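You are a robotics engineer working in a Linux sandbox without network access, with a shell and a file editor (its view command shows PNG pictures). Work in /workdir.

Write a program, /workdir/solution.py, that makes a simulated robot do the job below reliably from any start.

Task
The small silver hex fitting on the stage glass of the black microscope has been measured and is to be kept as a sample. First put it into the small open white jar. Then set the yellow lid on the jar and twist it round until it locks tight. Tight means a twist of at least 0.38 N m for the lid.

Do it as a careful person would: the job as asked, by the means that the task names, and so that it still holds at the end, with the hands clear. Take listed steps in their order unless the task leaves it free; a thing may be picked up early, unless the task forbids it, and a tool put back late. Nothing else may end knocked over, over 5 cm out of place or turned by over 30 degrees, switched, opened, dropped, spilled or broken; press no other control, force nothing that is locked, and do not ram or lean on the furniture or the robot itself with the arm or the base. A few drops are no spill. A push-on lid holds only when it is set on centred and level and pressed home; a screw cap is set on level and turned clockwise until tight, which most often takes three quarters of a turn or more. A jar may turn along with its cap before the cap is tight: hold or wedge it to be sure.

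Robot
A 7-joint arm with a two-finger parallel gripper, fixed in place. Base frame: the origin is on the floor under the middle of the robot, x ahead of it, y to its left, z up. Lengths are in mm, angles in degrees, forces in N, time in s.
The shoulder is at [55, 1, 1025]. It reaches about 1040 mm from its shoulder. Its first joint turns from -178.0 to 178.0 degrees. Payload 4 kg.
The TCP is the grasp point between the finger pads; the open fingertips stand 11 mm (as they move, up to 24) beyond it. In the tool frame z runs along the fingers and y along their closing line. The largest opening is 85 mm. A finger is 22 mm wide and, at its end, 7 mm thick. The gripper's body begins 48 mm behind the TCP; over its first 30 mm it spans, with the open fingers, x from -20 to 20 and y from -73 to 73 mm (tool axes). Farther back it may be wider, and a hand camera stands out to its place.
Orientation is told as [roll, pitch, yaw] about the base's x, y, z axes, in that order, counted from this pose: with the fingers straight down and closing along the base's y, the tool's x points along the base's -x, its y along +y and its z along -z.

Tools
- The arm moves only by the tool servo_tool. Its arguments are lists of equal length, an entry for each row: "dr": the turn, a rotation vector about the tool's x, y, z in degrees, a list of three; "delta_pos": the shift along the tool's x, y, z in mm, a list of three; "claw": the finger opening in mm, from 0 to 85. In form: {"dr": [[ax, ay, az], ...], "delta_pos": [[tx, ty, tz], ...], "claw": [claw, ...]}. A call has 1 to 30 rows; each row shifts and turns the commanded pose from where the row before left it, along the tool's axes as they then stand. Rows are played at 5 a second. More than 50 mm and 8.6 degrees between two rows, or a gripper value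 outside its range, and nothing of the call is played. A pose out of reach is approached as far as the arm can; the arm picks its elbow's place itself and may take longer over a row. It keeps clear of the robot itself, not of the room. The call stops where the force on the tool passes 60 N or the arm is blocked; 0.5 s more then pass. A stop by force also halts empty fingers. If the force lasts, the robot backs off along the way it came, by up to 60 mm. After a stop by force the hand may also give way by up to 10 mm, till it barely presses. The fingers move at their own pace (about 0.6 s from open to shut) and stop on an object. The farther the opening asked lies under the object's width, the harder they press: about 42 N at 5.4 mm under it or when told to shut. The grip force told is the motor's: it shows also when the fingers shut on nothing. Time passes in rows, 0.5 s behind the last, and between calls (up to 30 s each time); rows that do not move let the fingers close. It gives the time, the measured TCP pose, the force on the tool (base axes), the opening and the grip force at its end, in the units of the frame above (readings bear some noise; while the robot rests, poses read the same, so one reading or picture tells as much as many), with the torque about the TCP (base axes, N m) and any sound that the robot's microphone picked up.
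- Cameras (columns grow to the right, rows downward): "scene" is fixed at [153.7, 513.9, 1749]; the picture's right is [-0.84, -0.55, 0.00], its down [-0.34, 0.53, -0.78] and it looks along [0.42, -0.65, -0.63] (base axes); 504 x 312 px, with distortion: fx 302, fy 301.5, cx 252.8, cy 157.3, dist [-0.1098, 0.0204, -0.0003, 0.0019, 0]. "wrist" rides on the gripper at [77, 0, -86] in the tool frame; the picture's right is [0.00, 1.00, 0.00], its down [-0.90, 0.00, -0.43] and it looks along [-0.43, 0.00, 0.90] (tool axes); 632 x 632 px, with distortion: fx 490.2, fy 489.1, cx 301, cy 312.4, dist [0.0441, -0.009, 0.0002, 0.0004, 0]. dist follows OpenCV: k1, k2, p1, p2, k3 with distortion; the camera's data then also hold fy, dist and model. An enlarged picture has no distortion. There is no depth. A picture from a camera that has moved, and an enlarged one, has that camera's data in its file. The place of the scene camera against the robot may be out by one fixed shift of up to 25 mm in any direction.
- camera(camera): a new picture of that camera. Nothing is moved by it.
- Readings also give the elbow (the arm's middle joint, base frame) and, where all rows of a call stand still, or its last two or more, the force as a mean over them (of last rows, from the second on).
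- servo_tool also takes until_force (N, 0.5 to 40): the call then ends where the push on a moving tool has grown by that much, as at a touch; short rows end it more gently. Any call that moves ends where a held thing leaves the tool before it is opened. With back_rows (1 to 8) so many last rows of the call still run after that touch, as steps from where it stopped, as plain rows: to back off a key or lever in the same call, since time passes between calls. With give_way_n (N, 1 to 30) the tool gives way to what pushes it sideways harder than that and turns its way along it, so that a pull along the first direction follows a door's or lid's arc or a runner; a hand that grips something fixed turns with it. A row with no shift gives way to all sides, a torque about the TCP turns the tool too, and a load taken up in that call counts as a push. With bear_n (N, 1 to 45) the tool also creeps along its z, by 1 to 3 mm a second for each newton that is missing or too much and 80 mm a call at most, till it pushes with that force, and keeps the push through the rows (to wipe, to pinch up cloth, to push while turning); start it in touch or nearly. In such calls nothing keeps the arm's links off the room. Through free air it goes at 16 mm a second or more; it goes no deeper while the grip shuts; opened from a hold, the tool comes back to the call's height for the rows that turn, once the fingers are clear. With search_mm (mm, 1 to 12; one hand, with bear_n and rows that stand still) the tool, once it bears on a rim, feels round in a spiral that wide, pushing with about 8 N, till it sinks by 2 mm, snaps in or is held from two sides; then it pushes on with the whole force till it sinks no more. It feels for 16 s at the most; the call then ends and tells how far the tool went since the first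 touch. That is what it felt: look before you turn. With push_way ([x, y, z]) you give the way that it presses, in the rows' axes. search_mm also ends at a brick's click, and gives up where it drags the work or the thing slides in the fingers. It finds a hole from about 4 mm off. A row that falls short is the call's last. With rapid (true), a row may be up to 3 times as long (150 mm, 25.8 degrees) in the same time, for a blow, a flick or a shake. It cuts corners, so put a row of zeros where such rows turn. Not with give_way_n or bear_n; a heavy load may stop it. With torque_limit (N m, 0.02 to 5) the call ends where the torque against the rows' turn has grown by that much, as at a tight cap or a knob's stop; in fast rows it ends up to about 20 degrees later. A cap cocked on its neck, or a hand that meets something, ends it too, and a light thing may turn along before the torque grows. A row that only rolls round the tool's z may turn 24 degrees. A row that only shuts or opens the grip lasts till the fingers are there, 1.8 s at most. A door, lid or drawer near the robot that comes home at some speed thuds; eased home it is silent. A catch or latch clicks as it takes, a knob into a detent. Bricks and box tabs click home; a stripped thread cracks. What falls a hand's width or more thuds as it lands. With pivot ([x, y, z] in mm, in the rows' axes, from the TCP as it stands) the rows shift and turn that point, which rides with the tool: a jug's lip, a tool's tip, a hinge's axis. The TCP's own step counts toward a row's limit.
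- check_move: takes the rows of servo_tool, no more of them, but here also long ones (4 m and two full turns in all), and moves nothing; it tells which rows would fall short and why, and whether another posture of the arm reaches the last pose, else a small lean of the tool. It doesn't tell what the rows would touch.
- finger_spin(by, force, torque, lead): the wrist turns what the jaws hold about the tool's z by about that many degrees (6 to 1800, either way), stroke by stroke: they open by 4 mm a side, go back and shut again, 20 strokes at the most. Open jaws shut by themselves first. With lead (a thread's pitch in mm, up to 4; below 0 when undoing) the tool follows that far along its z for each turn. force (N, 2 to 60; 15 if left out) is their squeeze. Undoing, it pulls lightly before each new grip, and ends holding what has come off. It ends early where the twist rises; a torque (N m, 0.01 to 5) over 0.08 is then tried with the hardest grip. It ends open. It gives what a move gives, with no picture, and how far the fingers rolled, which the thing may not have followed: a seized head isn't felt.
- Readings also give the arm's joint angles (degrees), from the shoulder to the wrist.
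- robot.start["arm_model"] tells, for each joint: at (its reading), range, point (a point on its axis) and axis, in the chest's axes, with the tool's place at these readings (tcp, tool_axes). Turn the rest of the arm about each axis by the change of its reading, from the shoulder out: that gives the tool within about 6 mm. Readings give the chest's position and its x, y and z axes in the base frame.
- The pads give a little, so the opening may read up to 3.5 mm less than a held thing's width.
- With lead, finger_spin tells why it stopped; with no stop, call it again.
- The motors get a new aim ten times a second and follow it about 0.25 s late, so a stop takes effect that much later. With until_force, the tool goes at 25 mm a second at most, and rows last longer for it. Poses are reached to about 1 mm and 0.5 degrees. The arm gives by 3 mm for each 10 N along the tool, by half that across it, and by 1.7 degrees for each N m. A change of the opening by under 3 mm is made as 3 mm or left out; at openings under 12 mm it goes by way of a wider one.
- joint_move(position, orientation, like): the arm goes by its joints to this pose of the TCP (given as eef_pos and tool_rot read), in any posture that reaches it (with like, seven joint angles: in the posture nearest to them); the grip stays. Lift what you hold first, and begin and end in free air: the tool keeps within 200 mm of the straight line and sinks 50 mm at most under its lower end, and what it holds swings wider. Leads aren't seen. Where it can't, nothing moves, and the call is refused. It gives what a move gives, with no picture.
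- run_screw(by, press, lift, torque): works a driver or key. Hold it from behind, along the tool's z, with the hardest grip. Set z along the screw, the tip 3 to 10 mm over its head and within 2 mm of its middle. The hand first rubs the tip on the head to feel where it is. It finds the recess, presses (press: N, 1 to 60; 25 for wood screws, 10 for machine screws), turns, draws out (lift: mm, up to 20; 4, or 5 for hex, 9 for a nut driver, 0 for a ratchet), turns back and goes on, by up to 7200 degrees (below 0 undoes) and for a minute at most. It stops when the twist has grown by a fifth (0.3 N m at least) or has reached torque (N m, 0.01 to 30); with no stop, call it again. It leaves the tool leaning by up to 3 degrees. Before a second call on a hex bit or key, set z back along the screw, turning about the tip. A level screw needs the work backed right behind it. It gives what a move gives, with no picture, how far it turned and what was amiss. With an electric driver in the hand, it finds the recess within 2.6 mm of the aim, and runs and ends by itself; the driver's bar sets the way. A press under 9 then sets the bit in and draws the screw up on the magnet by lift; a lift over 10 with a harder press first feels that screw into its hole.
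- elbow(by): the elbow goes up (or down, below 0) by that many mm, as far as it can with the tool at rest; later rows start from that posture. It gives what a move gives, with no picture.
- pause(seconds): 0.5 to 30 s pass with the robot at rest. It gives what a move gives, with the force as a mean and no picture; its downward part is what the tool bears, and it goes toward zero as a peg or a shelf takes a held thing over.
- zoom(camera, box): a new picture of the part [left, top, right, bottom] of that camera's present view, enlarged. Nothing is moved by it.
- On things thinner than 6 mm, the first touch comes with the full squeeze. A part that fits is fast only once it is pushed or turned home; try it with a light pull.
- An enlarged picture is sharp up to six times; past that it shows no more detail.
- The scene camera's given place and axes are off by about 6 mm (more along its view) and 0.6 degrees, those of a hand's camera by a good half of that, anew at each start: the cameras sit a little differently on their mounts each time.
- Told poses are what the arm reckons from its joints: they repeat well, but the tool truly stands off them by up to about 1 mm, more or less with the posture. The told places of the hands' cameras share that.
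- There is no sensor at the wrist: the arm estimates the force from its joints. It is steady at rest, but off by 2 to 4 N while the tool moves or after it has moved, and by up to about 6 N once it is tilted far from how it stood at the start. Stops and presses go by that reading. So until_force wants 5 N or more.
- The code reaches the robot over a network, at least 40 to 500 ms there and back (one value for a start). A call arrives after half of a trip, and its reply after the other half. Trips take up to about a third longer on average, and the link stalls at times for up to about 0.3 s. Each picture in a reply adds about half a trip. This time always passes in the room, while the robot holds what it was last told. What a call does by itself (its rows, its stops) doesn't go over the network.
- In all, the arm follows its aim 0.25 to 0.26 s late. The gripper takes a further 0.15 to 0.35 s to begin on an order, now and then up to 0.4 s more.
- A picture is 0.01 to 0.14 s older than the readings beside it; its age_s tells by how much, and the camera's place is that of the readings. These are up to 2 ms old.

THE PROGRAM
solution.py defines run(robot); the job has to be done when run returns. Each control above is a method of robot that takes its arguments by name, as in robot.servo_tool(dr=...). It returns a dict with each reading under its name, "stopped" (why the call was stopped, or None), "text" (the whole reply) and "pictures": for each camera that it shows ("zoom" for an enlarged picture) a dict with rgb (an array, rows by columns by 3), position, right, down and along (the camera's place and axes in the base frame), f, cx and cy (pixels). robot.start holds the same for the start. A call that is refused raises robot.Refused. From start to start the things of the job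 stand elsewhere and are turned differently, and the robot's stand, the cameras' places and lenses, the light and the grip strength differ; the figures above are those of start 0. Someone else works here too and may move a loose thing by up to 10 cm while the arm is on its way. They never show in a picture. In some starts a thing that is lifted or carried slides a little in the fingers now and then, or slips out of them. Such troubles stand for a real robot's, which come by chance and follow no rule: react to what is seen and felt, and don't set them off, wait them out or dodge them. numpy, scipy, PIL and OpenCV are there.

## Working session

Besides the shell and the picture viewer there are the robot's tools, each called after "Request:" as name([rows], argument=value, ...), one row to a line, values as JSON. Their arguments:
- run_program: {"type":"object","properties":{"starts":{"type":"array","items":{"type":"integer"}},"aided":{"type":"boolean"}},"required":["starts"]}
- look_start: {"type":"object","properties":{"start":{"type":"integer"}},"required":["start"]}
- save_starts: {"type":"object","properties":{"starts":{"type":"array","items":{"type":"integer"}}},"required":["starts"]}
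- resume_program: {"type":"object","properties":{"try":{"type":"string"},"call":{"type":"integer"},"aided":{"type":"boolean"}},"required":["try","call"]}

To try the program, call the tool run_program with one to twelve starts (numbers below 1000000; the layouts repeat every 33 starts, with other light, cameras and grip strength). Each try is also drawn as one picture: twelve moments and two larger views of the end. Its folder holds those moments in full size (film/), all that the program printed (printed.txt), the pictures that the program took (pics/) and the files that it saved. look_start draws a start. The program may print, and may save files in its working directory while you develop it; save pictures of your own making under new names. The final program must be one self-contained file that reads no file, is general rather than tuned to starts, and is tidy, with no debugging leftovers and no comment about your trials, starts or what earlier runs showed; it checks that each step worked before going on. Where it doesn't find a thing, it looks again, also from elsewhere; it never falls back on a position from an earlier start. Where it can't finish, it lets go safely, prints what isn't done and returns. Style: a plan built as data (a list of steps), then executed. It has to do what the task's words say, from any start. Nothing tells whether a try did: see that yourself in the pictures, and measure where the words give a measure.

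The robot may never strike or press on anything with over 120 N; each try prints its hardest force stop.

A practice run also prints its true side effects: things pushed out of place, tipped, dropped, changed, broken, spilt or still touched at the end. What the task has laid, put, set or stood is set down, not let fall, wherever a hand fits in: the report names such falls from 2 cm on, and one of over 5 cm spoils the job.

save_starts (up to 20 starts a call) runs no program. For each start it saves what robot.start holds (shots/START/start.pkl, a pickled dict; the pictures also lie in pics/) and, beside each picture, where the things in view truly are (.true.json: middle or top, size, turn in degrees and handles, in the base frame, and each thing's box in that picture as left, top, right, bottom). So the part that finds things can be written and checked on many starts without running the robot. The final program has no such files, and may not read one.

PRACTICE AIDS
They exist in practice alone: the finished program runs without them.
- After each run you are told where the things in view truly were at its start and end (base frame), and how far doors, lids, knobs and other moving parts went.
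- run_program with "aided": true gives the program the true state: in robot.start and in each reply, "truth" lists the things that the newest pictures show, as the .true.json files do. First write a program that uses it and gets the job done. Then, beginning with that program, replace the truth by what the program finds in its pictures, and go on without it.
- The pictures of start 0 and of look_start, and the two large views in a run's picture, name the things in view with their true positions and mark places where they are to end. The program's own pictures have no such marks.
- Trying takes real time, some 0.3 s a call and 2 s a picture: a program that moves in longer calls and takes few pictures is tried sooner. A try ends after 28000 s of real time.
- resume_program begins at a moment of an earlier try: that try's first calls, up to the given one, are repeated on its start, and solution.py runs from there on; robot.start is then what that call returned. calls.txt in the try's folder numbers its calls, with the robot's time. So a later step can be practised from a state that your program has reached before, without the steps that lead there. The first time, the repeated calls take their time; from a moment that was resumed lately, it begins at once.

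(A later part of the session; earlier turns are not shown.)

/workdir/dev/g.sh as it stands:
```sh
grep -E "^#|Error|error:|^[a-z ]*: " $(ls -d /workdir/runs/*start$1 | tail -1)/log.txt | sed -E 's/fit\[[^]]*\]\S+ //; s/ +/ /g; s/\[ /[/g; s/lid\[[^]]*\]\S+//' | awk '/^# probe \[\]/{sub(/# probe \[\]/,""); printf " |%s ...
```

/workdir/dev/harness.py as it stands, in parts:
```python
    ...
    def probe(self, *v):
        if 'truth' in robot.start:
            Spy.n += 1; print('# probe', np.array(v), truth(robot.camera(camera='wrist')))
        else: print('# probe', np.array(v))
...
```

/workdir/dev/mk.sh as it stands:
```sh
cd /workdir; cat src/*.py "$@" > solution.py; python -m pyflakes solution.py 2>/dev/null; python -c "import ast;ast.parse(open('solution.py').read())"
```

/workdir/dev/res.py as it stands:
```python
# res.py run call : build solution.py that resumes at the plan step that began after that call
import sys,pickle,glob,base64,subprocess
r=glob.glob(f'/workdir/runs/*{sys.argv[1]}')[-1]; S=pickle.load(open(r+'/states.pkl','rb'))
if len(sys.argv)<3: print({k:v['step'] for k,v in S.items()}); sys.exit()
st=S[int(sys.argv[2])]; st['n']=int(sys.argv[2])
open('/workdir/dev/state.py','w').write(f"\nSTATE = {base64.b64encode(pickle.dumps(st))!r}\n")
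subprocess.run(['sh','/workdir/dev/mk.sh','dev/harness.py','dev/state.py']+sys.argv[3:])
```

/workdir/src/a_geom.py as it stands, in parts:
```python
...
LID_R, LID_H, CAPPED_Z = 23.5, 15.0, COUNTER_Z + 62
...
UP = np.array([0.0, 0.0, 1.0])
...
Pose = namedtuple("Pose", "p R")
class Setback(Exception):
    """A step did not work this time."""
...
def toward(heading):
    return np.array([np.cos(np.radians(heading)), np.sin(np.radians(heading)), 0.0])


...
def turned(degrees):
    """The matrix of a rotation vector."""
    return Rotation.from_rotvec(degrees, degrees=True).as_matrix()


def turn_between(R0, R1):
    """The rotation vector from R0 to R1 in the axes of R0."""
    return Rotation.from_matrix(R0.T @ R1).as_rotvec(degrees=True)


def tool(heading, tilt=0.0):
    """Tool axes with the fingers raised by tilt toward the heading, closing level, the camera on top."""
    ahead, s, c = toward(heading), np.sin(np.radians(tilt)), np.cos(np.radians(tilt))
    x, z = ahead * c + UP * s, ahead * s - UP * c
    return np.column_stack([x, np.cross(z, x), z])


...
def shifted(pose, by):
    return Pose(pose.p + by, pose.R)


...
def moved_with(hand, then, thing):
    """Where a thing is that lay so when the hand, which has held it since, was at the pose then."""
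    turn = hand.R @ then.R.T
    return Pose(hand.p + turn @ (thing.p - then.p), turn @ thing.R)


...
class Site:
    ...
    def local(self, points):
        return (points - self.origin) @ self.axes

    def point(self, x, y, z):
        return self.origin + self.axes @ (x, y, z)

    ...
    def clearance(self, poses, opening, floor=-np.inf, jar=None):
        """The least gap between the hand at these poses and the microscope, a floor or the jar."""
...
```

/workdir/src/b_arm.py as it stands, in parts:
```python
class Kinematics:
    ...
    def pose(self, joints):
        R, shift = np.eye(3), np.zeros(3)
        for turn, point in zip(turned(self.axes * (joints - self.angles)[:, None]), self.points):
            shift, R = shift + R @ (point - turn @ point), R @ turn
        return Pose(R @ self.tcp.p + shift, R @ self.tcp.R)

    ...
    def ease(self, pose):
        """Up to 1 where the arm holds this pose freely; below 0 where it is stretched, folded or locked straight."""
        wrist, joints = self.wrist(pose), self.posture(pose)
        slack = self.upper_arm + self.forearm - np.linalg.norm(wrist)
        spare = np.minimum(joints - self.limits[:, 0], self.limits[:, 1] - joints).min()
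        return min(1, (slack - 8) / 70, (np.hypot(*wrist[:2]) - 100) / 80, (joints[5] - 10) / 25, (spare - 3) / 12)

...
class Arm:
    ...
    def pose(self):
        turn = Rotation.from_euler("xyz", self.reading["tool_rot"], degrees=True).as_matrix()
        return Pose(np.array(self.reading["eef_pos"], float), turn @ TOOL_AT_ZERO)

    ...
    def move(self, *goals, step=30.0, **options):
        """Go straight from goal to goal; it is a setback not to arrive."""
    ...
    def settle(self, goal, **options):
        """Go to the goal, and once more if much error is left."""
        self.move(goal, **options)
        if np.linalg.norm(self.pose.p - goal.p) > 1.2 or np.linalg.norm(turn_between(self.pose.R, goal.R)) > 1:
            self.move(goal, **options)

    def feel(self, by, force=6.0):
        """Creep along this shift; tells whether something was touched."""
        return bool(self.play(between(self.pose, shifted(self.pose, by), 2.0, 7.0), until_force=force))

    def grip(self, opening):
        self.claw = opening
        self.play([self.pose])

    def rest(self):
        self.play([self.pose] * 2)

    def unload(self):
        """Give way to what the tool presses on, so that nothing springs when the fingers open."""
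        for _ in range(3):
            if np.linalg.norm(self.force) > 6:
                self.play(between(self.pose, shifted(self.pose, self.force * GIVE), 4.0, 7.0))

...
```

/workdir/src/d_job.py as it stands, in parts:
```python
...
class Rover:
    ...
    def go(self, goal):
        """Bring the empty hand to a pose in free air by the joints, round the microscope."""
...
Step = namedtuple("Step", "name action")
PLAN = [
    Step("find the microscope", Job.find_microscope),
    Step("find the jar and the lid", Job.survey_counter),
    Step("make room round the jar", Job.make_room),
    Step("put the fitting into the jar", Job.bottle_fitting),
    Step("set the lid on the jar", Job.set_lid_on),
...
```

```bash
cd /workdir; cat > dev/lp4.py <<'E'
import numpy as np, itertools
from scipy.optimize import linprog
z=np.array([0,0,1.]); W=lambda p,f: np.r_[f,np.cross(p,f)]; U=lambda v: v/np.linalg.norm(v)
def cone(p,n,mu,k=12):
    a=U(np.cross(n,[.3,.5,.1])); b=np.cross(n,a)
    return [W(p,n+mu*(np.cos(t)*a+np.sin(t)*b)) for t in np.arange(k)*2*np.pi/k]
def env(rf,muf,muw,hw=(20,38)):
    cols=[]
    for a in np.radians(np.arange(0,360,20)): cols+=cone(rf*np.array([np.cos(a),np.sin(a),0]),z,muf,18)
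    for h in hw: cols+=cone(np.array([0,-28.,h]),np.array([0,1.,0]),muw)
    return cols
DIRS=np.array([U(np.array([x,y,-1.])) for x in np.linspace(-.6,.6,7) for y in np.linspace(-1.2,0,13)])
def solve(contacts,E,close=None,G=20.5,mp=.5,Fmax=56,Fy=26,F=None):
    H=[]; sp=[]
    for p,n,sg in contacts:
        c=cone(p,n,mp); H+=c; sp+=[0 if close is None else -sg*w[:3]@close for w in c]
    A=np.array(E+H).T; h=np.r_[np.zeros(len(E)),np.ones(len(H))]; sp=np.r_[np.zeros(len(E)),sp]
    Aub=np.vstack([DIRS@(A[:3]*h),-A[1]*h,sp]); b=np.r_[np.full(len(DIRS),Fmax),Fy,2*G]
    Aeq,beq=A,np.zeros(6)
    if F is not None: Aeq,beq,Aub,b=np.vstack([A,A[:3]*h]),np.r_[beq,-np.array(F)],sp[None],[2*G]
    r=linprog(A[5]*h,A_ub=Aub,b_ub=b,A_eq=Aeq,b_eq=beq)
    if r.status: return 0,np.zeros(3),0,0
    x=r.x; N=[round(x[len(E)+12*i:len(E)+12*i+12].sum()) for i in range(len(contacts))]
    return -A[5]*h@x/1000,-(A[:3]*h)@x,sp@x/2,N
def strips(gap,skew,tilt):
    hd=np.radians(-90+skew); ah=np.array([np.cos(hd),np.sin(hd),0]); y=np.cross(z,ah); t=np.radians(tilt); e=ah*np.sin(t)-z*np.cos(t); out=[]
    for sg in (1,-1):
        p=sg*y*gap/2-ah*np.sqrt(23.5**2-gap**2/4); n=U(np.cross(e,np.cross(z,p))); n*=-np.sign(n@(z+p/23.5))
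        out.append((p+62*z,n,sg))
    return out,y
if __name__=='__main__':
  for rf,muf,muw in ((24,.26,.26),(20,.3,.3)):
    E=env(rf,muf,muw); print('rf',rf)
    for al in (45,55,65,75):
        a=np.radians(al); o=np.array([np.sin(a),np.cos(a),0]); T,F,_,_=solve([(23.5*o+62*z,-U(o*.5+z*.87),1)],E); print('  single',al,round(T,2),F.round())
    for tilt in (60,70):
      for gap in (24,32,38,43):
        row=[]
        for skew in (-30,-15,0,15,30):
            c,y=strips(gap,skew,tilt); T,F,sp,N=solve(c,E,y); row.append(f"{skew}: {T:.2f} {F.round().astype(int)} s{sp:.0f} {N}")
        print('  tilt',tilt,'gap',gap,' | '.join(row))
E
python dev/lp4.py
```

```text
rf 24
  single 45 0.41 [ 1. 26. 50.]
  single 55 0.44 [ 5. 26. 50.]
  single 65 0.46 [10. 26. 49.]
  single 75 0.48 [17. 26. 47.]
  tilt 60 gap 24 -30: 0.08 [-5  0 56] s-9 [33, 19] | -15: 0.10 [-5 -2 56] s-8 [24, 29] | 0: 0.08 [-4 -3 56] s-9 [27, 26] | 15: 0.10 [-3 -4 56] s-8 [23, 30] | 30: 0.07 [-2 -4 56] s-8 [32, 20]
  tilt 60 gap 32 -30: 0.21 [-11   1  55] s-13 [25, 30] | -15: 0.22 [-10  -1  55] s-11 [26, 28] | 0: 0.21 [-10  -4  55] s-12 [25, 30] | 15: 0.22 [-9 -6 55] s-12 [29, 26] | 30: 0.22 [-7 -9 56] s-12 [26, 30]
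  tilt 60 gap 38 -30: 0.26 [-12   0  55] s-16 [25, 34] | -15: 0.27 [-11  -2  55] s-15 [26, 32] | 0: 0.26 [-10  -6  55] s-16 [25, 35] | 15: 0.27 [-7 -8 56] s-14 [25, 33] | 30: 0.27 [ -6 -10  56] s-16 [26, 34]
  tilt 60 gap 43 -30: 0.00 [0 0 0] s0 [0, 0] | -15: 0.00 [0 0 0] s0 [0, 0] | 0: 0.00 [0 0 0] s0 [0, 0] | 15: 0.00 [0 0 0] s0 [0, 0] | 30: 0.00 [0 0 0] s0 [0, 0]
  tilt 70 gap 24 -30: 0.30 [-11   6  55] s-1 [17, 34] | -15: 0.30 [-11   5  55] s-2 [26, 25] | 0: 0.30 [-13   1  54] s-2 [20, 31] | 15: 0.30 [-12  -2  55] s-2 [24, 26] | 30: 0.30 [-11  -7  55] s-2 [18, 33]
  tilt 70 gap 32 -30: 0.30 [-12   4  55] s-3 [16, 36] | -15: 0.30 [-11   1  55] s-3 [19, 33] | 0: 0.30 [-12  -3  55] s-2 [14, 37] | 15: 0.30 [-11  -4  55] s-3 [20, 32] | 30: 0.30 [-9 -8 55] s-3 [16, 36]
  tilt 70 gap 38 -30: 0.31 [-9  3 55] s-5 [22, 30] | -15: 0.31 [-10  -1  55] s-6 [19, 34] | 0: 0.31 [-9 -3 55] s-5 [21, 31] | 15: 0.31 [-8 -6 55] s-6 [18, 35] | 30: 0.31 [-7 -9 56] s-6 [17, 37]
  tilt 70 gap 43 -30: 0.34 [-1  5 56] s-42 [51, 40] | -15: 0.35 [-1  5 56] s-37 [49, 36] | 0: 0.34 [-1  4 56] s-30 [46, 32] | 15: 0.35 [-3  4 56] s-37 [49, 37] | 30: 0.34 [-3  3 56] s-34 [49, 33]
rf 20
  single 45 0.4 [ 2. 26. 50.]
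  single 55 0.42 [ 6. 26. 49.]
  single 65 0.45 [10. 26. 49.]
  single 75 0.49 [16. 26. 47.]
  tilt 60 gap 24 -30: 0.00 [0 0 0] s0 [0, 0] | -15: 0.00 [0 0 0] s0 [0, 0] | 0: 0.00 [0 0 0] s0 [0, 0] | 15: 0.00 [0 0 0] s0 [0, 0] | 30: 0.00 [0 0 0] s0 [0, 0]
  tilt 60 gap 32 -30: 0.10 [-6  2 56] s-14 [30, 26] | -15: 0.12 [-7  0 56] s-13 [27, 28] | 0: 0.09 [-5 -2 56] s-15 [27, 31] | 15: 0.11 [-5 -3 56] s-12 [26, 29] | 30: 0.11 [-5 -5 56] s-16 [28, 30]
  tilt 60 gap 38 -30: 0.23 [-11   3  55] s-18 [28, 33] | -15: 0.23 [-10   0  55] s-16 [27, 31] | 0: 0.22 [-11  -4  55] s-18 [27, 33] | 15: 0.23 [-9 -5 55] s-16 [28, 30] | 30: 0.24 [-7 -9 56] s-17 [27, 33]
  tilt 60 gap 43 -30: 0.00 [0 0 0] s0 [0, 0] | -15: 0.00 [0 0 0] s0 [0, 0] | 0: 0.00 [0 0 0] s0 [0, 0] | 15: 0.00 [0 0 0] s0 [0, 0] | 30: 0.00 [0 0 0] s0 [0, 0]
  tilt 70 gap 24 -30: 0.24 [-8  9 55] s-5 [24, 27] | -15: 0.24 [-9  5 55] s-2 [22, 28] | 0: 0.24 [-11   3  55] s-4 [22, 30] | 15: 0.24 [-11   0  55] s-2 [23, 28] | 30: 0.24 [-12  -3  55] s-4 [22, 29]
  tilt 70 gap 32 -30: 0.27 [-10   7  55] s-5 [20, 32] | -15: 0.27 [-11   4  55] s-4 [23, 29] | 0: 0.27 [-13   2  55] s-6 [23, 29] | 15: 0.27 [-12  -1  55] s-4 [23, 28] | 30: 0.27 [-11  -6  55] s-5 [20, 32]
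  tilt 70 gap 38 -30: 0.29 [-11   4  55] s-7 [19, 34] | -15: 0.29 [-11   2  55] s-7 [22, 31] | 0: 0.29 [-12  -2  55] s-7 [19, 34] | 15: 0.29 [-9 -4 55] s-6 [20, 33] | 30: 0.30 [-7 -9 56] s-6 [17, 37]
  tilt 70 gap 43 -30: 0.32 [-6  3 56] s-27 [36, 39] | -15: 0.33 [-5  3 56] s-24 [35, 36] | 0: 0.32 [-6  1 56] s-19 [32, 33] | 15: 0.33 [-1  3 56] s-35 [46, 38] | 30: 0.33 [ 0 -3 56] s-29 [36, 43]
```

```bash
cd /workdir; sed -i 's/e=ah\*np.sin(t)-z\*np.cos(t)/e=ah*np.cos(t)+z*np.sin(t)/; s/for tilt in (60,70)/for tilt in (20,30,40)/; s/(24,32,38,43)/(24,32,40)/; s/(-30,-15,0,15,30)/(-45,-30,-15,0,15,30)/' dev/lp4.py; python dev/lp4.py | sed 's/  */ /g; s/\[ /[/g'
```

```text
rf 24
 single 45 0.41 [1. 26. 50.]
 single 55 0.44 [5. 26. 50.]
 single 65 0.46 [10. 26. 49.]
 single 75 0.48 [17. 26. 47.]
 tilt 20 gap 24 -45: 0.50 [13 26 48] s9 [35, 22] | -30: 0.49 [7 26 49] s8 [34, 23] | -15: 0.47 [1 26 50] s6 [35, 21] | 0: 0.43 [-3 26 50] s4 [37, 19] | 15: 0.38 [-9 13 54] s5 [24, 32] | 30: 0.37 [-10 1 55] s6 [15, 40]
 tilt 20 gap 32 -45: 0.51 [13 26 48] s16 [32, 30] | -30: 0.52 [13 26 48] s14 [38, 23] | -15: 0.51 [7 26 49] s11 [38, 22] | 0: 0.49 [2 26 50] s9 [37, 22] | 15: 0.44 [-4 23 51] s13 [34, 27] | 30: 0.40 [-8 8 55] s12 [23, 38]
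 tilt 20 gap 40 -45: 0.53 [14 26 48] s20 [33, 35] | -30: 0.53 [14 26 48] s21 [38, 30] | -15: 0.54 [13 26 48] s20 [41, 27] | 0: 0.55 [12 26 48] s20 [42, 25] | 15: 0.52 [4 26 50] s20 [41, 27] | 30: 0.47 [0 26 50] s21 [42, 26]
 tilt 30 gap 24 -45: 0.50 [9 26 49] s7 [26, 31] | -30: 0.48 [2 26 50] s7 [25, 31] | -15: 0.44 [-2 26 50] s3 [28, 27] | 0: 0.39 [-5 26 50] s7 [34, 24] | 15: 0.33 [-9 22 51] s-1 [53, 0] | 30: 0.31 [-13 11 53] s-3 [50, 0]
 tilt 30 gap 32 -45: 0.52 [12 26 48] s21 [29, 38] | -30: 0.52 [7 26 49] s17 [30, 35] | -15: 0.49 [1 26 50] s12 [28, 32] | 0: 0.45 [-3 26 50] s18 [31, 35] | 15: 0.38 [-5 26 50] s7 [42, 14] | 30: 0.33 [-10 18 52] s0 [50, 0]
 tilt 30 gap 40 -45: 0.54 [12 26 48] s21 [29, 40] | -30: 0.55 [12 26 48] s20 [33, 36] | -15: 0.54 [11 26 48] s21 [39, 30] | 0: 0.51 [4 26 50] s21 [41, 28] | 15: 0.46 [0 26 50] s20 [42, 27] | 30: 0.40 [-3 26 50] s21 [47, 22]
 tilt 40 gap 24 -45: 0.48 [17 26 46] s-1 [47, 3] | -30: 0.43 [2 26 50] s3 [36, 15] | -15: 0.41 [-1 26 50] s1 [44, 8] | 0: 0.38 [-4 26 50] s-0 [47, 4] | 15: 0.33 [-8 24 50] s-1 [50, 0] | 30: 0.28 [-12 20 51] s-0 [50, 0]
 tilt 40 gap 32 -45: 0.51 [15 26 48] s9 [36, 20] | -30: 0.47 [7 26 49] s8 [39, 16] | -15: 0.43 [1 26 50] s7 [38, 15] | 0: 0.40 [-2 26 50] s6 [43, 9] | 15: 0.37 [-5 26 50] s5 [47, 5] | 30: 0.32 [-8 26 49] s3 [50, 0]
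 tilt 40 gap 40 -45: 0.54 [14 26 48] s20 [32, 36] | -30: 0.53 [14 26 48] s21 [40, 28] | -15: 0.51 [10 26 49] s21 [45, 23] | 0: 0.47 [4 26 50] s20 [46, 21] | 15: 0.43 [0 26 50] s20 [48, 19] | 30: 0.37 [-4 26 50] s15 [48, 11]
rf 20
 single 45 0.4 [2. 26. 50.]
 single 55 0.42 [6. 26. 49.]
 single 65 0.45 [10. 26. 49.]
 single 75 0.49 [16. 26. 47.]
 tilt 20 gap 24 -45: 0.53 [15 26 48] s5 [37, 18] | -30: 0.49 [6 26 49] s8 [34, 23] | -15: 0.47 [1 26 50] s6 [35, 21] | 0: 0.44 [-4 25 50] s4 [35, 21] | 15: 0.40 [-10 14 53] s5 [24, 32] | 30: 0.39 [-11 4 55] s6 [18, 37]
 tilt 20 gap 32 -45: 0.55 [17 26 46] s12 [37, 22] | -30: 0.55 [14 26 48] s10 [39, 19] | -15: 0.52 [6 26 49] s11 [38, 22] | 0: 0.50 [1 26 50] s9 [37, 22] | 15: 0.45 [-4 23 51] s14 [35, 27] | 30: 0.42 [-9 9 55] s12 [23, 37]
 tilt 20 gap 40 -45: 0.58 [19 26 46] s20 [38, 30] | -30: 0.58 [18 26 46] s20 [42, 26] | -15: 0.58 [17 26 47] s20 [44, 23] | 0: 0.57 [10 26 49] s19 [42, 25] | 15: 0.54 [3 26 50] s20 [41, 27] | 30: 0.48 [-1 23 51] s20 [40, 28]
 tilt 30 gap 24 -45: 0.50 [8 26 49] s8 [25, 32] | -30: 0.48 [2 26 50] s7 [25, 31] | -15: 0.45 [-3 26 50] s7 [25, 32] | 0: 0.41 [-6 26 49] s10 [27, 32] | 15: 0.34 [-11 18 52] s1 [40, 13] | 30: 0.32 [-14 8 54] s1 [38, 14]
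 tilt 30 gap 32 -45: 0.56 [15 26 47] s17 [32, 33] | -30: 0.53 [5 26 50] s17 [29, 36] | -15: 0.50 [0 26 50] s15 [27, 35] | 0: 0.46 [-3 26 50] s18 [31, 35] | 15: 0.39 [-6 26 49] s12 [33, 27] | 30: 0.34 [-11 18 52] s2 [48, 4]
 tilt 30 gap 40 -45: 0.59 [16 26 47] s20 [33, 36] | -30: 0.60 [16 26 47] s21 [37, 32] | -15: 0.57 [12 26 48] s20 [43, 26] | 0: 0.52 [2 26 50] s20 [36, 33] | 15: 0.47 [0 26 50] s20 [41, 28] | 30: 0.41 [-3 26 50] s21 [47, 22]
 tilt 40 gap 24 -45: 0.48 [19 26 43] s-3 [48, 0] | -30: 0.43 [4 26 50] s2 [40, 12] | -15: 0.40 [-2 26 50] s2 [38, 14] | 0: 0.37 [-4 26 50] s-0 [48, 3] | 15: 0.34 [-8 24 50] s-1 [50, 0] | 30: 0.30 [-12 21 51] s-0 [50, 0]
 tilt 40 gap 32 -45: 0.54 [21 26 45] s6 [44, 11] | -30: 0.46 [8 26 49] s8 [40, 14] | -15: 0.43 [2 26 50] s7 [39, 14] | 0: 0.40 [-2 26 50] s7 [43, 12] | 15: 0.36 [-5 26 50] s5 [47, 5] | 30: 0.33 [-8 26 49] s3 [49, 1]
 tilt 40 gap 40 -45: 0.59 [17 26 47] s21 [34, 33] | -30: 0.58 [18 26 46] s20 [44, 24] | -15: 0.52 [9 26 49] s20 [44, 23] | 0: 0.47 [4 26 50] s21 [46, 21] | 15: 0.43 [0 26 50] s20 [48, 19] | 30: 0.38 [-4 26 50] s21 [50, 17]
```

```bash
cd /workdir; for r in 032 033 034 035 036 037; do for d in runs/${r}_*; do echo $d $(grep -o "REL -\?[0-9]*" $d/log.txt | tail -14 | cut -c5- | tr '\n' ' '); done; done; sed -n '/def wedge_plans/,/def put_jar_back/p' dev/src_v1/d_job.py
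```

```text
runs/032_start0 -162 -163 -162 -164 -164 -164 -164 -164 -164 -164 -164 -164 -164 -164
runs/032_start5 -151 -154 -34 -34
runs/033_start0
runs/034_start0 -160 -160 -160 -159 -165 -165 -166
runs/035_start0 -160 -160
runs/036_start0 -159 -166 -165 -165 -166 -165 -166 -166 -165 -166 -165 -165 -165 -166
runs/037_start0 -160 -160 -160 -160
```

```bash
cd /workdir; ls dev/src_v1; grep -c . dev/src_v1/*; for f in runs/0[0-3]*/log.txt; do echo $f $(grep -oiE "rel -?[0-9]+" $f | cut -c5- | uniq | tail -14 | tr '\n' ' '); done | awk 'NF>2' | cut -c1-150; grep -n "def " dev/src_v1/d_job.py | tail -16
```

```text
a_geom.py
b_arm.py
c_view.py
d_job.py
dev/src_v1/a_geom.py:147
dev/src_v1/b_arm.py:110
dev/src_v1/c_view.py:240
dev/src_v1/d_job.py:443
runs/013_start0/log.txt 9 8 6 5
runs/014_start0/log.txt 9 6
runs/015_start0/log.txt 9 8 6 3
runs/016_start0/log.txt 9 8
runs/017_start0/log.txt 38 39
runs/020_start0/log.txt 9 7 4 2
runs/021_start0/log.txt 9 6 5 4
runs/022_start0/log.txt 9 8 9 7 6 5 1 -1 -2
runs/026_start0/log.txt 83 84
runs/027_start0/log.txt 107 -144 -147 -155 -157
runs/028_start0/log.txt 106 -44 -45 -113 -138 -139 -140 -141 -143 -144 -145
runs/032_start0/log.txt 85 -160 -159 -160 -162 -163 -162 -164
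runs/032_start5/log.txt -151 -154 -34
runs/034_start0/log.txt -160 -159 -165 -166
runs/036_start0/log.txt -160 -159 -166 -165 -166 -165 -166 -165 -166 -165 -166
runs/038_start0/log.txt -160 -162 -161 -162 -163 -164 -165
297:    def take_fitting(self):
322:    def see_fitting(self, view):
328:    def bottle_fitting(self):
357:    def upright_plans(self, place, z, heading):
364:    def take_lid(self):
383:    def see_lid(self, view):
389:    def set_lid_on(self):
409:    def roll(self, degrees, **options):
415:    def run_lid_down(self):
430:    def wedge_holds(self):
437:    def twist(self):
443:        def press(share, turn):
466:    def tighten_lid(self):
475:    def put_jar_back(self):
479:    def let_go(self):
502:def run(robot):
```

```bash
cd /workdir; sed -n 430,474p dev/src_v1/d_job.py; grep -n "WEDGE\|TWIST" dev/src_v1/a_geom.py; for f in $(grep -L -iE "rel -?[0-9]+" runs/0[23]*/log.txt); do echo $f $(grep -oE "jar\[[^]]*\]y-?[0-9]+t[0-9]+ lid\[[^]]*\]y-?[0-9]+" $f | sed -E 's/jar\[[^]]*\]y//; s/t[0-9]+ lid\[[^]]*\]y/ /' | awk '{d=($2-$1+720)%360; printf "%d ", d}' | tr ' ' '\n' | uniq | tail -8| tr '\n' ' '); done
```

```text
    def wedge_holds(self):
        """Plans for a stroke at the side of the microscope's base: beside it, at its start and at its end."""
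        for x in range(-105, -49, 5):
            poses = [hand_at(self.site.point(x, BASE_SIDE + JAR_R + off, SIDE_GRIP_Z), self.site.yaw - 90 + skew,
                             SIDE_TILT, 14) for off, skew in ((22, STROKE[0]), (0, STROKE[0]), (0, STROKE[1]))]
            yield 0.005 * abs(x + 70), poses

    def twist(self):
        """Press the jar into the corner between the counter and the base and turn the lid; tells the twist."""
        arm, axes = self.arm, self.site.axes
        arm.rest()
        level, tare, twists = arm.pose.R, arm.force, []

        def press(share, turn):
            missing = WEDGE_FORCE * share - (arm.force - tare) @ axes
            R = arm.pose.R @ turned(0.8 * turn_between(arm.pose.R, turned(-UP * turn) @ level))
            lid = self.thing.p - axes @ (0.8 * missing * WEDGE_GIVE)
            goal = Pose(lid + R @ arm.pose.R.T @ (arm.pose.p - self.thing.p), R)
            if arm.play(between(arm.pose, goal, 4.0, 2.0) + [goal] * 2):
                raise Setback("the wedged jar pushed back too hard")
            return arm.torque[2] + np.cross(arm.pose.p - self.thing.p, arm.force - tare)[2] / 1000

        free = [press(0, 0)]
        if not (arm.feel(-axes[:, 1] * 36) and arm.feel(-UP * 12)):
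            raise Setback("the jar does not bear on the base and the counter")
        for share in (0.35, 0.65, 0.95, 1, 1):
            press(share, 0)
        sweep = STROKE[0] - STROKE[1]
        for turn in np.linspace(0, sweep, 6)[1:]:
            twists.append(press(1, turn))
        for share in (0.4, 0, 0):
            press(share, sweep)
        arm.move(shifted(arm.pose, axes @ (0, 22, 4)))
        free.append(press(0, sweep))
        return np.median(twists[-3:]) - np.mean(free)

    def tighten_lid(self):
        twists = []
        while len(twists) < 3:
            self.take_jar()
            self.bring_jar(self.best(self.wedge_holds(), 0)[0])
            twists.append(self.twist())
            self.set_jar_down()
            print("twist", twists)

39:WEDGE_FORCE = np.array([12.0, 35.0, 35.0])    # on the hand, in the microscope's frame
40:WEDGE_GIVE = np.array([0.45, 0.6, 0.5])       # mm for each N
runs/023_start14/log.txt
runs/023_start16/log.txt
runs/023_start19/log.txt
runs/023_start2/log.txt
runs/023_start22/log.txt
runs/023_start25/log.txt
runs/023_start29/log.txt
runs/023_start7/log.txt
runs/024_start0/log.txt 110
runs/029_start1/log.txt
runs/029_start3/log.txt
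runs/029_start4/log.txt
runs/029_start5/log.txt
runs/029_start6/log.txt
runs/029_start8/log.txt
runs/030_start0/log.txt
runs/031_start0/log.txt
runs/031_start4/log.txt
runs/033_start0/log.txt 88
runs/039_start0/log.txt 88
```

```bash
cd /workdir; tail -42 runs/031_start0/log.txt | grep -v rest | cut -c1-190 | sed -E 's/ q \[[^]]*\]//' | head -60; grep -c . runs/031_start0/log.txt; grep -n "twist " runs/03[01]*/log.txt | head
```

```text
# press [549.1, 219.8, 941.4] [-2.5, -1.0, 7.1] 47.1 41.5
# press [549.2, 219.8, 941.4] [-3.2, -1.3, 10.2] 47.1 41.5
# press [549.2, 219.8, 941.3] [-3.9, -1.7, 13.3] 47.1 41.4
# press [549.2, 219.8, 941.3] [-4.6, -2.0, 16.5] 47.1 41.9
# press [549.2, 219.8, 941.3] [-5.5, -2.4, 19.4] 47.1 41.7
# press [549.2, 219.8, 941.3] [-6.3, -2.8, 22.6] 47.1 41.6
# press [549.2, 219.8, 941.3] [-7.0, -3.3, 25.6] 47.1 41.7
# press [549.2, 219.8, 941.3] [-7.9, -3.6, 28.6] 47.1 41.9
t: 27.7 | eef_pos: [547.9, 218.9, 938.5] | tool_rot: [0.2, 0.1, -160.0] | wrist_force: [-0.9, -0.7, 0.0] | mean force: [-0.14, -0.32, 1.93] | ft_torque: [0.01, -0.06, -0.11] | finger_gap: 62
t: 28.5 | eef_pos: [550.1, 219.4, 969.5] | tool_rot: [-0.4, 0.0, -160.0] | wrist_force: [-1.1, -1.1, 0.5] | ft_torque: [0.05, -0.17, 0.11] | finger_gap: 62.1 | finger_force: 0.1 | joint angl
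t: 29.9 | eef_pos: [550.1, 219.4, 969.9] | tool_rot: [-0.4, 0.0, -160.0] | wrist_force: [0.0, -1.1, 1.2] | mean force: [-0.1, -1.07, 1.19] | ft_torque: [0.08, 0.0, 0.11] | finger_gap: 28.1 |
t: 30.6 | eef_pos: [550.1, 220.2, 958.2] | tool_rot: [0.2, 0.1, -160.0] | wrist_force: [-0.5, -1.3, 0.7] | ft_torque: [0.13, -0.02, 0.07] | finger_gap: 28.1 | finger_force: 0.0 | joint angle
t: 32.4 | eef_pos: [550.2, 220.3, 953.4] | tool_rot: [0.1, 0.1, -160.0] | wrist_force: [-0.6, -0.9, 1.5] | ft_torque: [-0.04, -0.13, 0.05] | finger_gap: 28.1 | finger_force: 0.0 | joint angl
# top [550.2, 220.3, 953.4] [-0.6, -0.9, 1.5] 28.1 0.0
# lid [552.2, 221.3, 952.8] [-12.7, -6.5, 41.8] 26.9 6.6
# lid [555.8, 223.0, 952.5] [-12.8, -6.8, 39.6] 26.9 5.5
# lid [560.3, 224.7, 952.4] [-10.9, -4.7, 38.5] 26.9 6.1
# lid [562.9, 225.7, 952.4] [-13.1, -5.3, 39.9] 27.1 6.4
# lid [562.9, 225.5, 952.4] [-6.3, -3.3, 38.8] 27.1 6.3
# lid [562.7, 225.4, 952.5] [0.4, 0.3, 38.1] 27.1 5.7
# lid [562.5, 225.2, 952.6] [5.9, 2.4, 37.5] 27.1 5.4
# lid [561.8, 224.9, 952.6] [12.1, 4.2, 37.6] 27.1 6.4
# lid [558.0, 223.2, 952.4] [11.0, 3.4, 38.5] 27.1 5.9
t: 45.3 | eef_pos: [557.5, 223.1, 952.4] | tool_rot: [0.1, 2.4, -160.0] | wrist_force: [10.1, 3.0, 38.7] | mean force: [10.53, 3.17, 38.65] | ft_torque: [0.05, 0.15, -0.09] | finger_gap: 27.
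# pause [557.5, 223.1, 952.4] [10.1, 3.0, 38.7] 27.1 6.6
t: 49.0 | eef_pos: [550.6, 220.1, 967.1] | tool_rot: [-0.2, -0.7, -160.0] | wrist_force: [-0.6, -0.1, 1.1] | ft_torque: [-0.19, -0.09, -0.03] | finger_gap: 25.3 | finger_force: 0.0 | joint a
t: 50.0 | eef_pos: [479.7, 209.8, 969.8] | tool_rot: [0.1, 0.4, -160.0] | wrist_force: [0.4, 0.3, 0.5] | ft_torque: [0.0, -0.07, -0.05] | finger_gap: 28.1 | finger_force: 0.0 | joint angles:
t: 50.8 | eef_pos: [480.2, 210.1, 945.0] | tool_rot: [0.2, -0.2, -160.0] | wrist_force: [0.0, -0.3, 0.6] | ft_torque: [-0.09, 0.03, 0.04] | finger_gap: 28.1 | finger_force: 0.0 | joint angle
t: 52.8 | eef_pos: [479.5, 209.6, 938.4] | tool_rot: [-0.2, -0.3, -160.0] | wrist_force: [0.4, -1.0, 1.7] | ft_torque: [0.09, 0.18, -0.06] | finger_gap: 28.1 | finger_force: 0.1 | joint angl
# counter [479.5, 209.6, 938.4] [0.4, -1.0, 1.7] 28.1 0.1
# tips [481.1, 210.4, 937.8] [-10.4, -5.4, 21.0] 28.3 1.5
# tips [484.9, 212.1, 937.9] [-9.9, -5.5, 21.0] 28.3 1.6
# tips [487.9, 213.2, 938.1] [-12.9, -4.4, 20.6] 28.3 1.7
# tips [492.6, 215.0, 938.0] [-10.5, -4.9, 19.5] 28.3 1.4
# tips [492.6, 214.9, 938.0] [-4.1, -2.4, 18.3] 28.3 1.4
# tips [492.4, 214.8, 938.1] [3.5, 0.4, 16.7] 28.3 1.2
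# tips [492.1, 214.7, 938.2] [9.3, 2.7, 17.0] 28.3 1.9
# tips [488.6, 213.2, 938.2] [10.7, 2.9, 17.3] 28.3 1.1
# tips [486.0, 212.1, 938.2] [11.9, 3.9, 20.0] 28.8 2.0
t: 65.2 | eef_pos: [486.0, 212.0, 938.1] | tool_rot: [-0.4, 1.4, -160.1] | wrist_force: [11.8, 3.8, 19.8] | mean force: [11.9, 3.77, 19.85] | ft_torque: [0.04, -0.14, -0.06] | finger_gap: 28
# pause [486.0, 212.0, 938.1] [11.8, 3.8, 19.8] 28.8 2.0
t: 69.0 | eef_pos: [479.9, 209.5, 997.1] | tool_rot: [-0.1, -0.1, -160.1] | wrist_force: [0.2, -1.3, 0.4] | ft_torque: [0.14, -0.02, -0.1] | finger_gap: 28.1 | finger_force: 0.0 | joint angl
50
```

```bash
cd /workdir; grep -n -iE "press|twist|REL" runs/027_start0/log.txt | tail -42 | sed -E 's/ q \[[^]]*\]//; s/ +/ /g; s/press<twist<tighten_lid//; s/<listcomp>//' | cut -c1-170
```

```text
191:163 t266 servo  [614.8 15.1 974.4] h-57.0 t70.2 r-0.6 F [-0.4 3.2 8. ] Tz -0.3 g 46.7 42.1 
192:164 t268 servo  [613.9 14.8 974.5] h-56.4 t70.2 r-0.7 F [ 5.1 13.5 17. ] Tz -0.35 g 46.7 41.7 
193:165 t270 servo  [613.4 14.8 974.2] h-56.6 t70.4 r-1.1 F [ 7.4 24.1 28.2] Tz -0.31 g 46.7 41.6 
194:166 t271 servo  [613.1 14.7 974.2] h-56.8 t70.2 r-1.0 F [ 9.6 28.8 31.7] Tz -0.15 g 46.7 41.8 
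195:167 t272 servo  [613.1 14.6 974.2] h-57.1 t70.0 r-0.7 F [11.5 30.8 35.8] Tz 0.04 g 46.7 40.8 
196:168 t274 servo  [612.9 14.4 974.2] h-59.6 t70.0 r-0.9 F [11.9 30. 35. ] Tz 0.27 g 46.7 41.6 
197:169 t275 servo  [613. 14.6 974.1] h-63.2 t70.0 r-0.6 F [10.1 32.8 35.3] Tz 0.61 g 46.7 42.4 
198:170 t277 servo  [613.5 14.9 974.1] h-67.3 t69.9 r-0.3 F [14.2 33.3 32.6] Tz 0.57 g 46.7 41.6 
199:171 t278 servo  [614.3 15.1 973.9] h-71.1 t70.2 r-0.1 F [12.5 33.2 35.5] Tz 0.42 g 46.7 42.0 
200:172 t279 servo  [615.3 14.9 974. ] h-74.3 t70.0 r-0.3 F [15. 35. 34.] Tz 0.29 g 46.7 41.9 
201:173 t281 servo  [616.2 14.9 974.2] h-76.7 t69.9 r0.8 F [11.4 21.9 20.8] Tz 0.0 g 46.7 41.9 
202:174 t283 servo  [616.5 15.4 974.4] h-77.2 t70.2 r1.7 F [5.3 9.9 7.3] Tz -0.4 g 46.7 42.3 
203:175 t284 servo  [615.6 15.4 974.5] h-76.3 t69.9 r0.9 F [1.7 2.9 2.9] Tz -0.52 g 46.7 41.7 
204:176 t285 servo move<twist<tighten_lid [615.6 34.5 976.3] h-76.6 t69.9 r1.0 F [ 1.7 -1.1 -1.3] Tz -0.21 g 46.7 42.0 
205:177 t286 servo  [615.6 34.4 976. ] h-75.8 t69.9 r0.0 F [-0.2 0.1 -0.9] Tz 0.05 g 46.7 41.1 
207:179 t289 servo grip<release<set_jar_down [615.4 34.3 974.5] h-75.8 t70.0 r0.0 F [1.8 0.3 0.7] Tz -0.2 g 62.8 0.1 
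208:twist [np.float64(0.08641949824554424), np.float64(0.2546946379841663)]
211:182 PIC 26 take_jar<tighten_lid | fit[617, 22, 933]y17t0 jar[618, 26, 943]y4t0 lid[618, 26, 968]y-151t0 REL -155
216:186 t300 servo rest<twist<tighten_lid [615.3 36.8 979.1] h-57.6 t69.9 r-0.0 F [ 0.6 -1.1 -0.3] Tz -0.19 g 47.1 41.8 
217:187 t301 servo  [615.3 36.8 979.1] h-57.7 t69.9 r0.0 F [ 0.6 -1.1 -0.2] Tz -0.2 g 47.1 41.6 
218:188 t305 servo feel<twist<tighten_lid [615.2 18.7 978.1] h-57.2 t69.4 r-0.1 F [ 0.7 0.9 -1.1] Tz -0.13 g 47.1 41.7 stopped in row 13: the force on the tool changed by
219:189 t306 servo feel<twist<tighten_lid [616.2 18.3 975.2] h-57.8 t70.1 r0.2 F [ 1. 0.1 -0.1] Tz -0.08 g 47.1 41.6 stopped in row 5: the force on the tool changed by as
220:190 t308 servo  [615. 17.4 975.2] h-57.1 t69.9 r-0.5 F [2.4 5. 8.9] Tz 0.01 g 47.1 41.9 
221:191 t309 servo  [614.5 16.9 975. ] h-56.5 t70.1 r-1.0 F [ 1.9 14.6 18.7] Tz 0.15 g 46.7 41.1 
222:192 t311 servo  [613.9 16.6 975. ] h-56.5 t70.2 r-1.1 F [ 4. 23.2 29.5] Tz 0.51 g 46.7 41.6 
223:193 t312 servo  [613.1 16.3 975.1] h-56.6 t70.0 r-0.9 F [ 9.4 27.7 32.8] Tz 0.51 g 46.7 41.2 
224:194 t313 servo  [612.6 16.2 974.6] h-57.2 t70.0 r-0.5 F [11.8 29.4 33.2] Tz 0.69 g 47.1 42.0 
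225:195 t314 servo  [611.1 14.5 972.5] h-61.0 t69.8 r0.1 F [ 8.5 31.5 29.8] Tz 0.26 g 46.7 40.4 
226:196 t316 servo  [611.4 14.6 972.3] h-63.5 t69.9 r0.1 F [11.9 32.3 33. ] Tz 0.4 g 46.7 40.7 
227:197 t317 servo  [612.8 14.9 972. ] h-67.2 t70.0 r0.2 F [12.7 33.7 34.1] Tz 0.58 g 46.7 39.3 
228:198 t319 servo  [613.9 14.8 971.6] h-71.1 t70.2 r-0.0 F [13.6 32.8 33.8] Tz 0.53 g 46.7 40.4 
229:199 t320 servo  [615. 14.6 971.5] h-74.7 t70.1 r-0.1 F [14.9 34.2 32.4] Tz 0.41 g 46.7 40.1 
230:200 t322 servo  [615.5 14.9 971.6] h-76.9 t69.8 r0.7 F [10.2 23. 20.1] Tz 0.1 g 46.7 39.4 
231:201 t324 servo  [615.5 15.2 971.8] h-77.2 t70.0 r1.4 F [3.4 9.9 6.7] Tz -0.11 g 46.7 39.7 
232:202 t325 servo  [614.7 15.3 971.8] h-76.4 t69.9 r0.9 F [2.6 2.8 2.4] Tz -0.15 g 46.7 40.0 
233:203 t326 servo move<twist<tighten_lid [614.1 34.3 973.8] h-76.5 t69.8 r1.2 F [ 1.3 -1.1 -1.1] Tz -0.28 g 46.7 39.6 
234:204 t327 servo  [613.9 34.2 974.2] h-76.0 t69.9 r0.1 F [ 1.7 -0.7 -1.2] Tz -0.37 g 46.7 39.3 
236:206 t330 servo grip<release<set_jar_down [614.2 34.2 971.9] h-76.0 t70.0 r0.1 F [0.9 0. 0.8] Tz -0.28 g 62.3 0.2 
237:twist [np.float64(0.08641949824554424), np.float64(0.2546946379841663), np.float64(0.5156520086448281)]
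240:209 PIC 27 take_jar<move_jar<put_jar_back | fit[616, 23, 933]y21t0 jar[618, 25, 943]y1t0 lid[618, 25, 968]y-156t0 REL -157
246:214 t345 servo grip<release<set_jar_down [471.6 153.2 975.5] h-55.8 t70.2 r-0.2 F [ 1.5 -0.8 0. ] Tz -0.37 g 62.1 0.1 
249:217 PIC 28 move_jar<put_jar_back | fit[478, 139, 933]y32t0 jar[480, 142, 943]y11t0 lid[480, 142, 968]y-146t0 REL -157
```

```bash
cd /workdir; cat > dev/lp5.py <<'E'
from lp4 import *
def solve2(gap,skew,tilt,E,G=20.5,mp=.5,Fmax=56,Fy=26,F=None,psi=0):
    hd=np.radians(-90+skew); ah=np.array([np.cos(hd),np.sin(hd),0]); ch=np.cross(z,ah); t=np.radians(tilt); e0=ah*np.cos(t)+z*np.sin(t); ax=ah*np.sin(t)-z*np.cos(t)
    p_=np.radians(psi); e=e0*np.cos(p_)+ch*np.sin(p_); y=ch*np.cos(p_)-e0*np.sin(p_); c=gap/np.cos(p_)
    H=[];sp=[]
    for sg in (1,-1):
        p=sg*ch*c/2-ah*np.sqrt(23.5**2-c**2/4); n=U(np.cross(e,np.cross(z,p))); n*=-np.sign(n@(z+p/23.5))
        k=cone(p+62*z,n,mp); H+=k; sp+=[-sg*w[:3]@y/2+gap/280*w[:3]@ax for w in k]
    A=np.array(E+H).T; h=np.r_[np.zeros(len(E)),np.ones(len(H))]; sp=np.r_[np.zeros(len(E)),sp]
    Aub=np.vstack([DIRS@(A[:3]*h),-A[1]*h,sp]); b=np.r_[np.full(len(DIRS),Fmax),Fy,G]; Aeq,beq=A,np.zeros(6)
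    if F is not None: Aeq,beq,Aub,b=np.vstack([A,A[:3]*h]),np.r_[beq,-np.array(F)],sp[None],[G]
    r=linprog(A[5]*h,A_ub=Aub,b_ub=b,A_eq=Aeq,b_eq=beq)
    if r.status: return '--'
    x=r.x; N=[round(x[len(E)+12*i:len(E)+12*i+12].sum()) for i in range(2)]
    return f"{-A[5]*h@x/1000:.2f} {(-(A[:3]*h)@x).round().astype(int)} s{sp@x:.0f} {N}"
if __name__=='__main__':
  E=env(22,.28,.27)
  for Fy in (26,33):
    for tilt in (25,32):
      for gap in (28,34,39):
        print(Fy,'tilt',tilt,'gap',gap,' | '.join(f"{s}: "+solve2(gap,s,tilt,E,Fy=Fy) for s in (-45,-30,-15,0)))
  for psi in (-20,20): print('psi',psi,' | '.join(f"{s}: "+solve2(32,s,30,E,psi=psi) for s in (-45,-30,-15,0)))
E
cd dev; python lp5.py | sed 's/  */ /g; s/\[ /[/g'
```

```text
26 tilt 25 gap 28 -45: 0.52 [14 26 48] s19 [31, 30] | -30: 0.51 [9 26 49] s12 [34, 23] | -15: 0.49 [1 26 50] s18 [31, 30] | 0: 0.46 [-3 26 50] s15 [32, 27]
26 tilt 25 gap 34 -45: 0.53 [14 26 48] s20 [31, 31] | -30: 0.54 [14 26 48] s21 [36, 26] | -15: 0.53 [6 26 49] s21 [34, 28] | 0: 0.50 [1 26 50] s21 [34, 28]
26 tilt 25 gap 39 -45: 0.54 [16 26 47] s21 [34, 26] | -30: 0.55 [15 26 48] s20 [36, 25] | -15: 0.54 [10 26 49] s20 [36, 25] | 0: 0.52 [3 26 50] s20 [35, 26]
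26 tilt 32 gap 28 -45: 0.52 [15 26 48] s9 [34, 20] | -30: 0.49 [1 26 50] s19 [23, 38] | -15: 0.46 [-3 26 50] s14 [25, 33] | 0: 0.41 [-5 26 50] s18 [32, 29]
26 tilt 32 gap 34 -45: 0.54 [14 26 48] s21 [29, 33] | -30: 0.52 [5 26 50] s21 [27, 34] | -15: 0.49 [1 26 50] s20 [32, 30] | 0: 0.45 [-1 26 50] s21 [39, 23]
26 tilt 32 gap 39 -45: 0.53 [17 26 47] s20 [37, 23] | -30: 0.54 [15 26 48] s20 [36, 24] | -15: 0.51 [11 26 48] s21 [44, 15] | 0: 0.47 [5 26 50] s20 [46, 14]
33 tilt 25 gap 28 -45: 0.55 [20 33 41] s14 [38, 18] | -30: 0.54 [17 33 42] s10 [45, 9] | -15: 0.52 [7 33 45] s13 [40, 17] | 0: 0.46 [1 33 45] s13 [40, 17]
33 tilt 25 gap 34 -45: 0.56 [19 33 41] s20 [37, 23] | -30: 0.56 [19 33 41] s20 [42, 18] | -15: 0.55 [13 33 44] s20 [43, 18] | 0: 0.52 [6 33 45] s19 [41, 19]
33 tilt 25 gap 39 -45: 0.54 [19 29 44] s20 [38, 21] | -30: 0.55 [19 31 42] s21 [42, 18] | -15: 0.57 [19 32 42] s21 [44, 15] | 0: 0.55 [10 33 44] s20 [42, 18]
33 tilt 32 gap 28 -45: 0.56 [19 33 41] s20 [35, 27] | -30: 0.55 [14 33 43] s13 [39, 18] | -15: 0.50 [4 33 45] s13 [35, 23] | 0: 0.44 [-1 33 45] s19 [35, 27]
33 tilt 32 gap 34 -45: 0.56 [19 33 41] s20 [34, 27] | -30: 0.57 [18 33 41] s21 [39, 22] | -15: 0.55 [9 33 44] s21 [38, 24] | 0: 0.49 [4 33 45] s20 [43, 19]
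33 tilt 32 gap 39 -45: 0.53 [20 27 45] s20 [40, 20] | -30: 0.56 [19 30 43] s20 [40, 19] | -15: 0.57 [18 33 41] s20 [44, 15] | 0: 0.52 [8 33 45] s21 [44, 15]
psi -20 -45: 0.52 [18 26 46] s15 [41, 18] | -30: 0.49 [18 26 46] s7 [52, 0] | -15: 0.44 [8 26 49] s7 [52, 0] | 0: 0.41 [2 26 50] s8 [53, 0]
psi 20 -45: 0.53 [15 26 48] s21 [31, 29] | -30: 0.55 [14 26 48] s20 [33, 29] | -15: 0.54 [7 26 49] s21 [31, 31] | 0: 0.52 [1 26 50] s20 [30, 32]
```

```bash
cd /workdir; cat > dev/x9.py <<'E'

TILT, SKEW, PSI, GAP, STEPS = 30, 8, 10, 30, (6, 6, 6, 6, 6)
SEQ = [(3, 13, 26), (6, 20, 38), (7, 24, 45)]
def experiment(j):
    arm, axes, site = j.arm, j.site.axes, j.site
    arm.claw = GAP
    heading = site.yaw - 90 + SKEW
    x, y, _ = site.local(j.jar); jar = site.point(x, y - 1, CAPPED_Z)
    R = tool(heading, TILT) @ turned(UP * (180 + PSI))
    chord = (GAP + 2) / np.cos(np.radians(PSI))
    mid = jar - toward(heading) * np.sqrt(LID_R ** 2 - chord ** 2 / 4); tip = 24 - GAP ** 2 / 560
    touch = Pose(mid - R[:, 2] * tip, R); n = -R[:, 2]; off = shifted(touch, n * 40)
    end = moved_with(Pose(jar, turned(-UP * sum(STEPS))), Pose(jar, np.eye(3)), touch)
    print('# merit', [(round(site.clearance([p], GAP)), round(j.kinematics.ease(p), 2)) for p in (off, touch, end)], 'e', R[:, 0] @ axes, 'jar', site.local(jar))
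    j.go(off); arm.grip(GAP)
    arm.settle(shifted(touch, n * 6), until_force=8); arm.rest()
    tare, ttare = arm.force, arm.torque
    def rows(shift, count, down, turn=0, **kw):
        opts = dict(bear_n=down, push_way=(arm.pose.R.T @ -UP).tolist()) if down else {}
        want = turned(-UP * (rows.total + turn)) @ R; rows.total += turn
        dr = turn_between(arm.pose.R, want) if not turn else turn_between(arm.pose.R, want)
        arm.reading = j.robot.servo_tool(dr=[(dr / count).tolist()] * count, delta_pos=[(arm.pose.R.T @ axes @ shift / count).tolist()] * count, claw=[GAP] * count, pivot=(R.T @ (jar - touch.p)).tolist(), **opts, **kw)
        P = moved_with(arm.pose, touch, Pose(jar, np.eye(3))); F = arm.force - tare
        M = (arm.torque - ttare) * 1000
        print('# F', F @ axes, 'P', (P.p - jar) @ axes, 'rot', turn_between(np.eye(3), P.R) @ axes, 'wr', round((M[2] + np.cross(arm.pose.p - jar, F)[2]) / 1000, 2), 'g', arm.gap, arm.reading['finger_force']); j.probe()
        if arm.reading['stopped']: raise Setback(arm.reading['stopped'])
        return F @ axes
    rows.total = 0
    arm.feel(-n * 14); print('# touch', (arm.pose.p - touch.p) @ n)
    F = rows(np.array([-1, -5, -6.]), 3, 0)
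    total = np.array([-1, -5, 0.])
    try:
        for k, (fx, fy, fz) in enumerate(SEQ + SEQ[-1:] * len(STEPS)):
            step = np.array([(F[0] - fx) * 0.8, (F[1] - fy) * 0.85, 0]); total += step
            F = rows(step, 3, fz, STEPS[k - len(SEQ)] if k >= len(SEQ) else 0)
        rows(-total * 0.8, 3, 8)
    except Setback as e: print('#', e)
    arm.unload(); arm.move(shifted(arm.pose, -arm.pose.R[:, 2] * 15)); j.probe()
    arm.claw = 66
PLAN[:] = PLAN[:[p.name for p in PLAN].index("twist the lid tight")] + [Step("twist the lid tight", experiment)]
ATTEMPTS = 1
E
python dev/res.py 045_start4 120 dev/x9.py
```

```text
(no output)
```

Request:
resume_program(try="runs/045_start4", call=120, aided=true)

```text
start 4: the program ran to its end; ended at 253 s after 2 calls; force stops 0; side effects: none; picture: runs/055_start4/film.png
truly, at the start (base frame, mm): hex fitting middle [743.0, -209.0, 1155.0], turned -68.0 degrees; yellow-lidded specimen jar middle [738.0, 131.0, 943.0], turned -35.0 degrees; measuring microscope lamp dial middle [591.0, -140.0, 978.0], turned to 180.0 degrees (shut 0.0, open 180.0); lid middle [550.0, 256.0, 921.0], turned -90.0 degrees
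truly, at the end (base frame, mm): yellow-lidded specimen jar middle [660.0, -43.0, 943.0], turned -106.0 degrees; lid middle [660.0, -43.0, 968.0], turned -133.0 degrees; measuring microscope lamp dial middle [591.0, -140.0, 978.0], turned to 180.0 degrees (shut 0.0, open 180.0); third counter unit shallow drawer middle [680.0, 105.0, 766.0], slid to 0.0 (shut 0.0, open 394.0); measuring microscope cross slide middle [739.0, -250.0, 1062.0], slid to 0.0 (shut -20.0, open 20.0); measuring microscope stage middle [740.0, -251.0, 1114.0], slid to 0.0 (shut -20.0, open 20.0); instrument case middle [900.0, 176.0, 944.0], turned -90.0 degrees; measuring microscope front feed screw middle [574.0, -313.0, 1062.0], turned to 0.0 degrees (shut -3600.0, open 3600.0); instrument case middle [850.0, 376.0, 927.0], turned -93.0 degrees; micrometer case middle [650.0, 456.0, 926.0], turned -90.0 degrees; outside micrometer middle [650.0, 451.0, 935.0], turned -90.0 degrees
truly, parts that move: measuring microscope lamp dial turns from 0 (shut) to 180 (open) degrees: 180 at the start, 180 to 180 on the way, 180 at the end; third counter unit shallow drawer slides from 0 (shut) to 394 (open) mm: 0 at the start, 0 to 0 on the way, 0 at the end; measuring microscope cross slide slides from -20 (shut) to 20 (open) mm: 0 at the start, 0 to 0 on the way, 0 at the end; measuring microscope stage slides from -20 (shut) to 20 (open) mm: 0 at the start, 0 to 0 on the way, 0 at the end; measuring microscope front feed screw turns from -3600 (shut) to 3600 (open) degrees: 0 at the start, 0 to 0 on the way, 0 at the end
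```

```bash
cd /workdir; sh dev/g.sh 4
```

```text
# merit [(40, 1), (20, 1), (14, np.float64(0.1))] e [0.1 0.9 -0.5] jar [-78.5 208.5 976. ]
twist the lid tight: there is no clear way for the arm
```

```bash
cd /workdir; sed -i 's/    j.go(off); arm.grip(GAP)/    j.go(shifted(off, axes @ (0, 110, 60))); arm.move(off); arm.grip(GAP)/' dev/x9.py; python dev/res.py 045_start4 120 dev/x9.py
```

```text
(no output)
```

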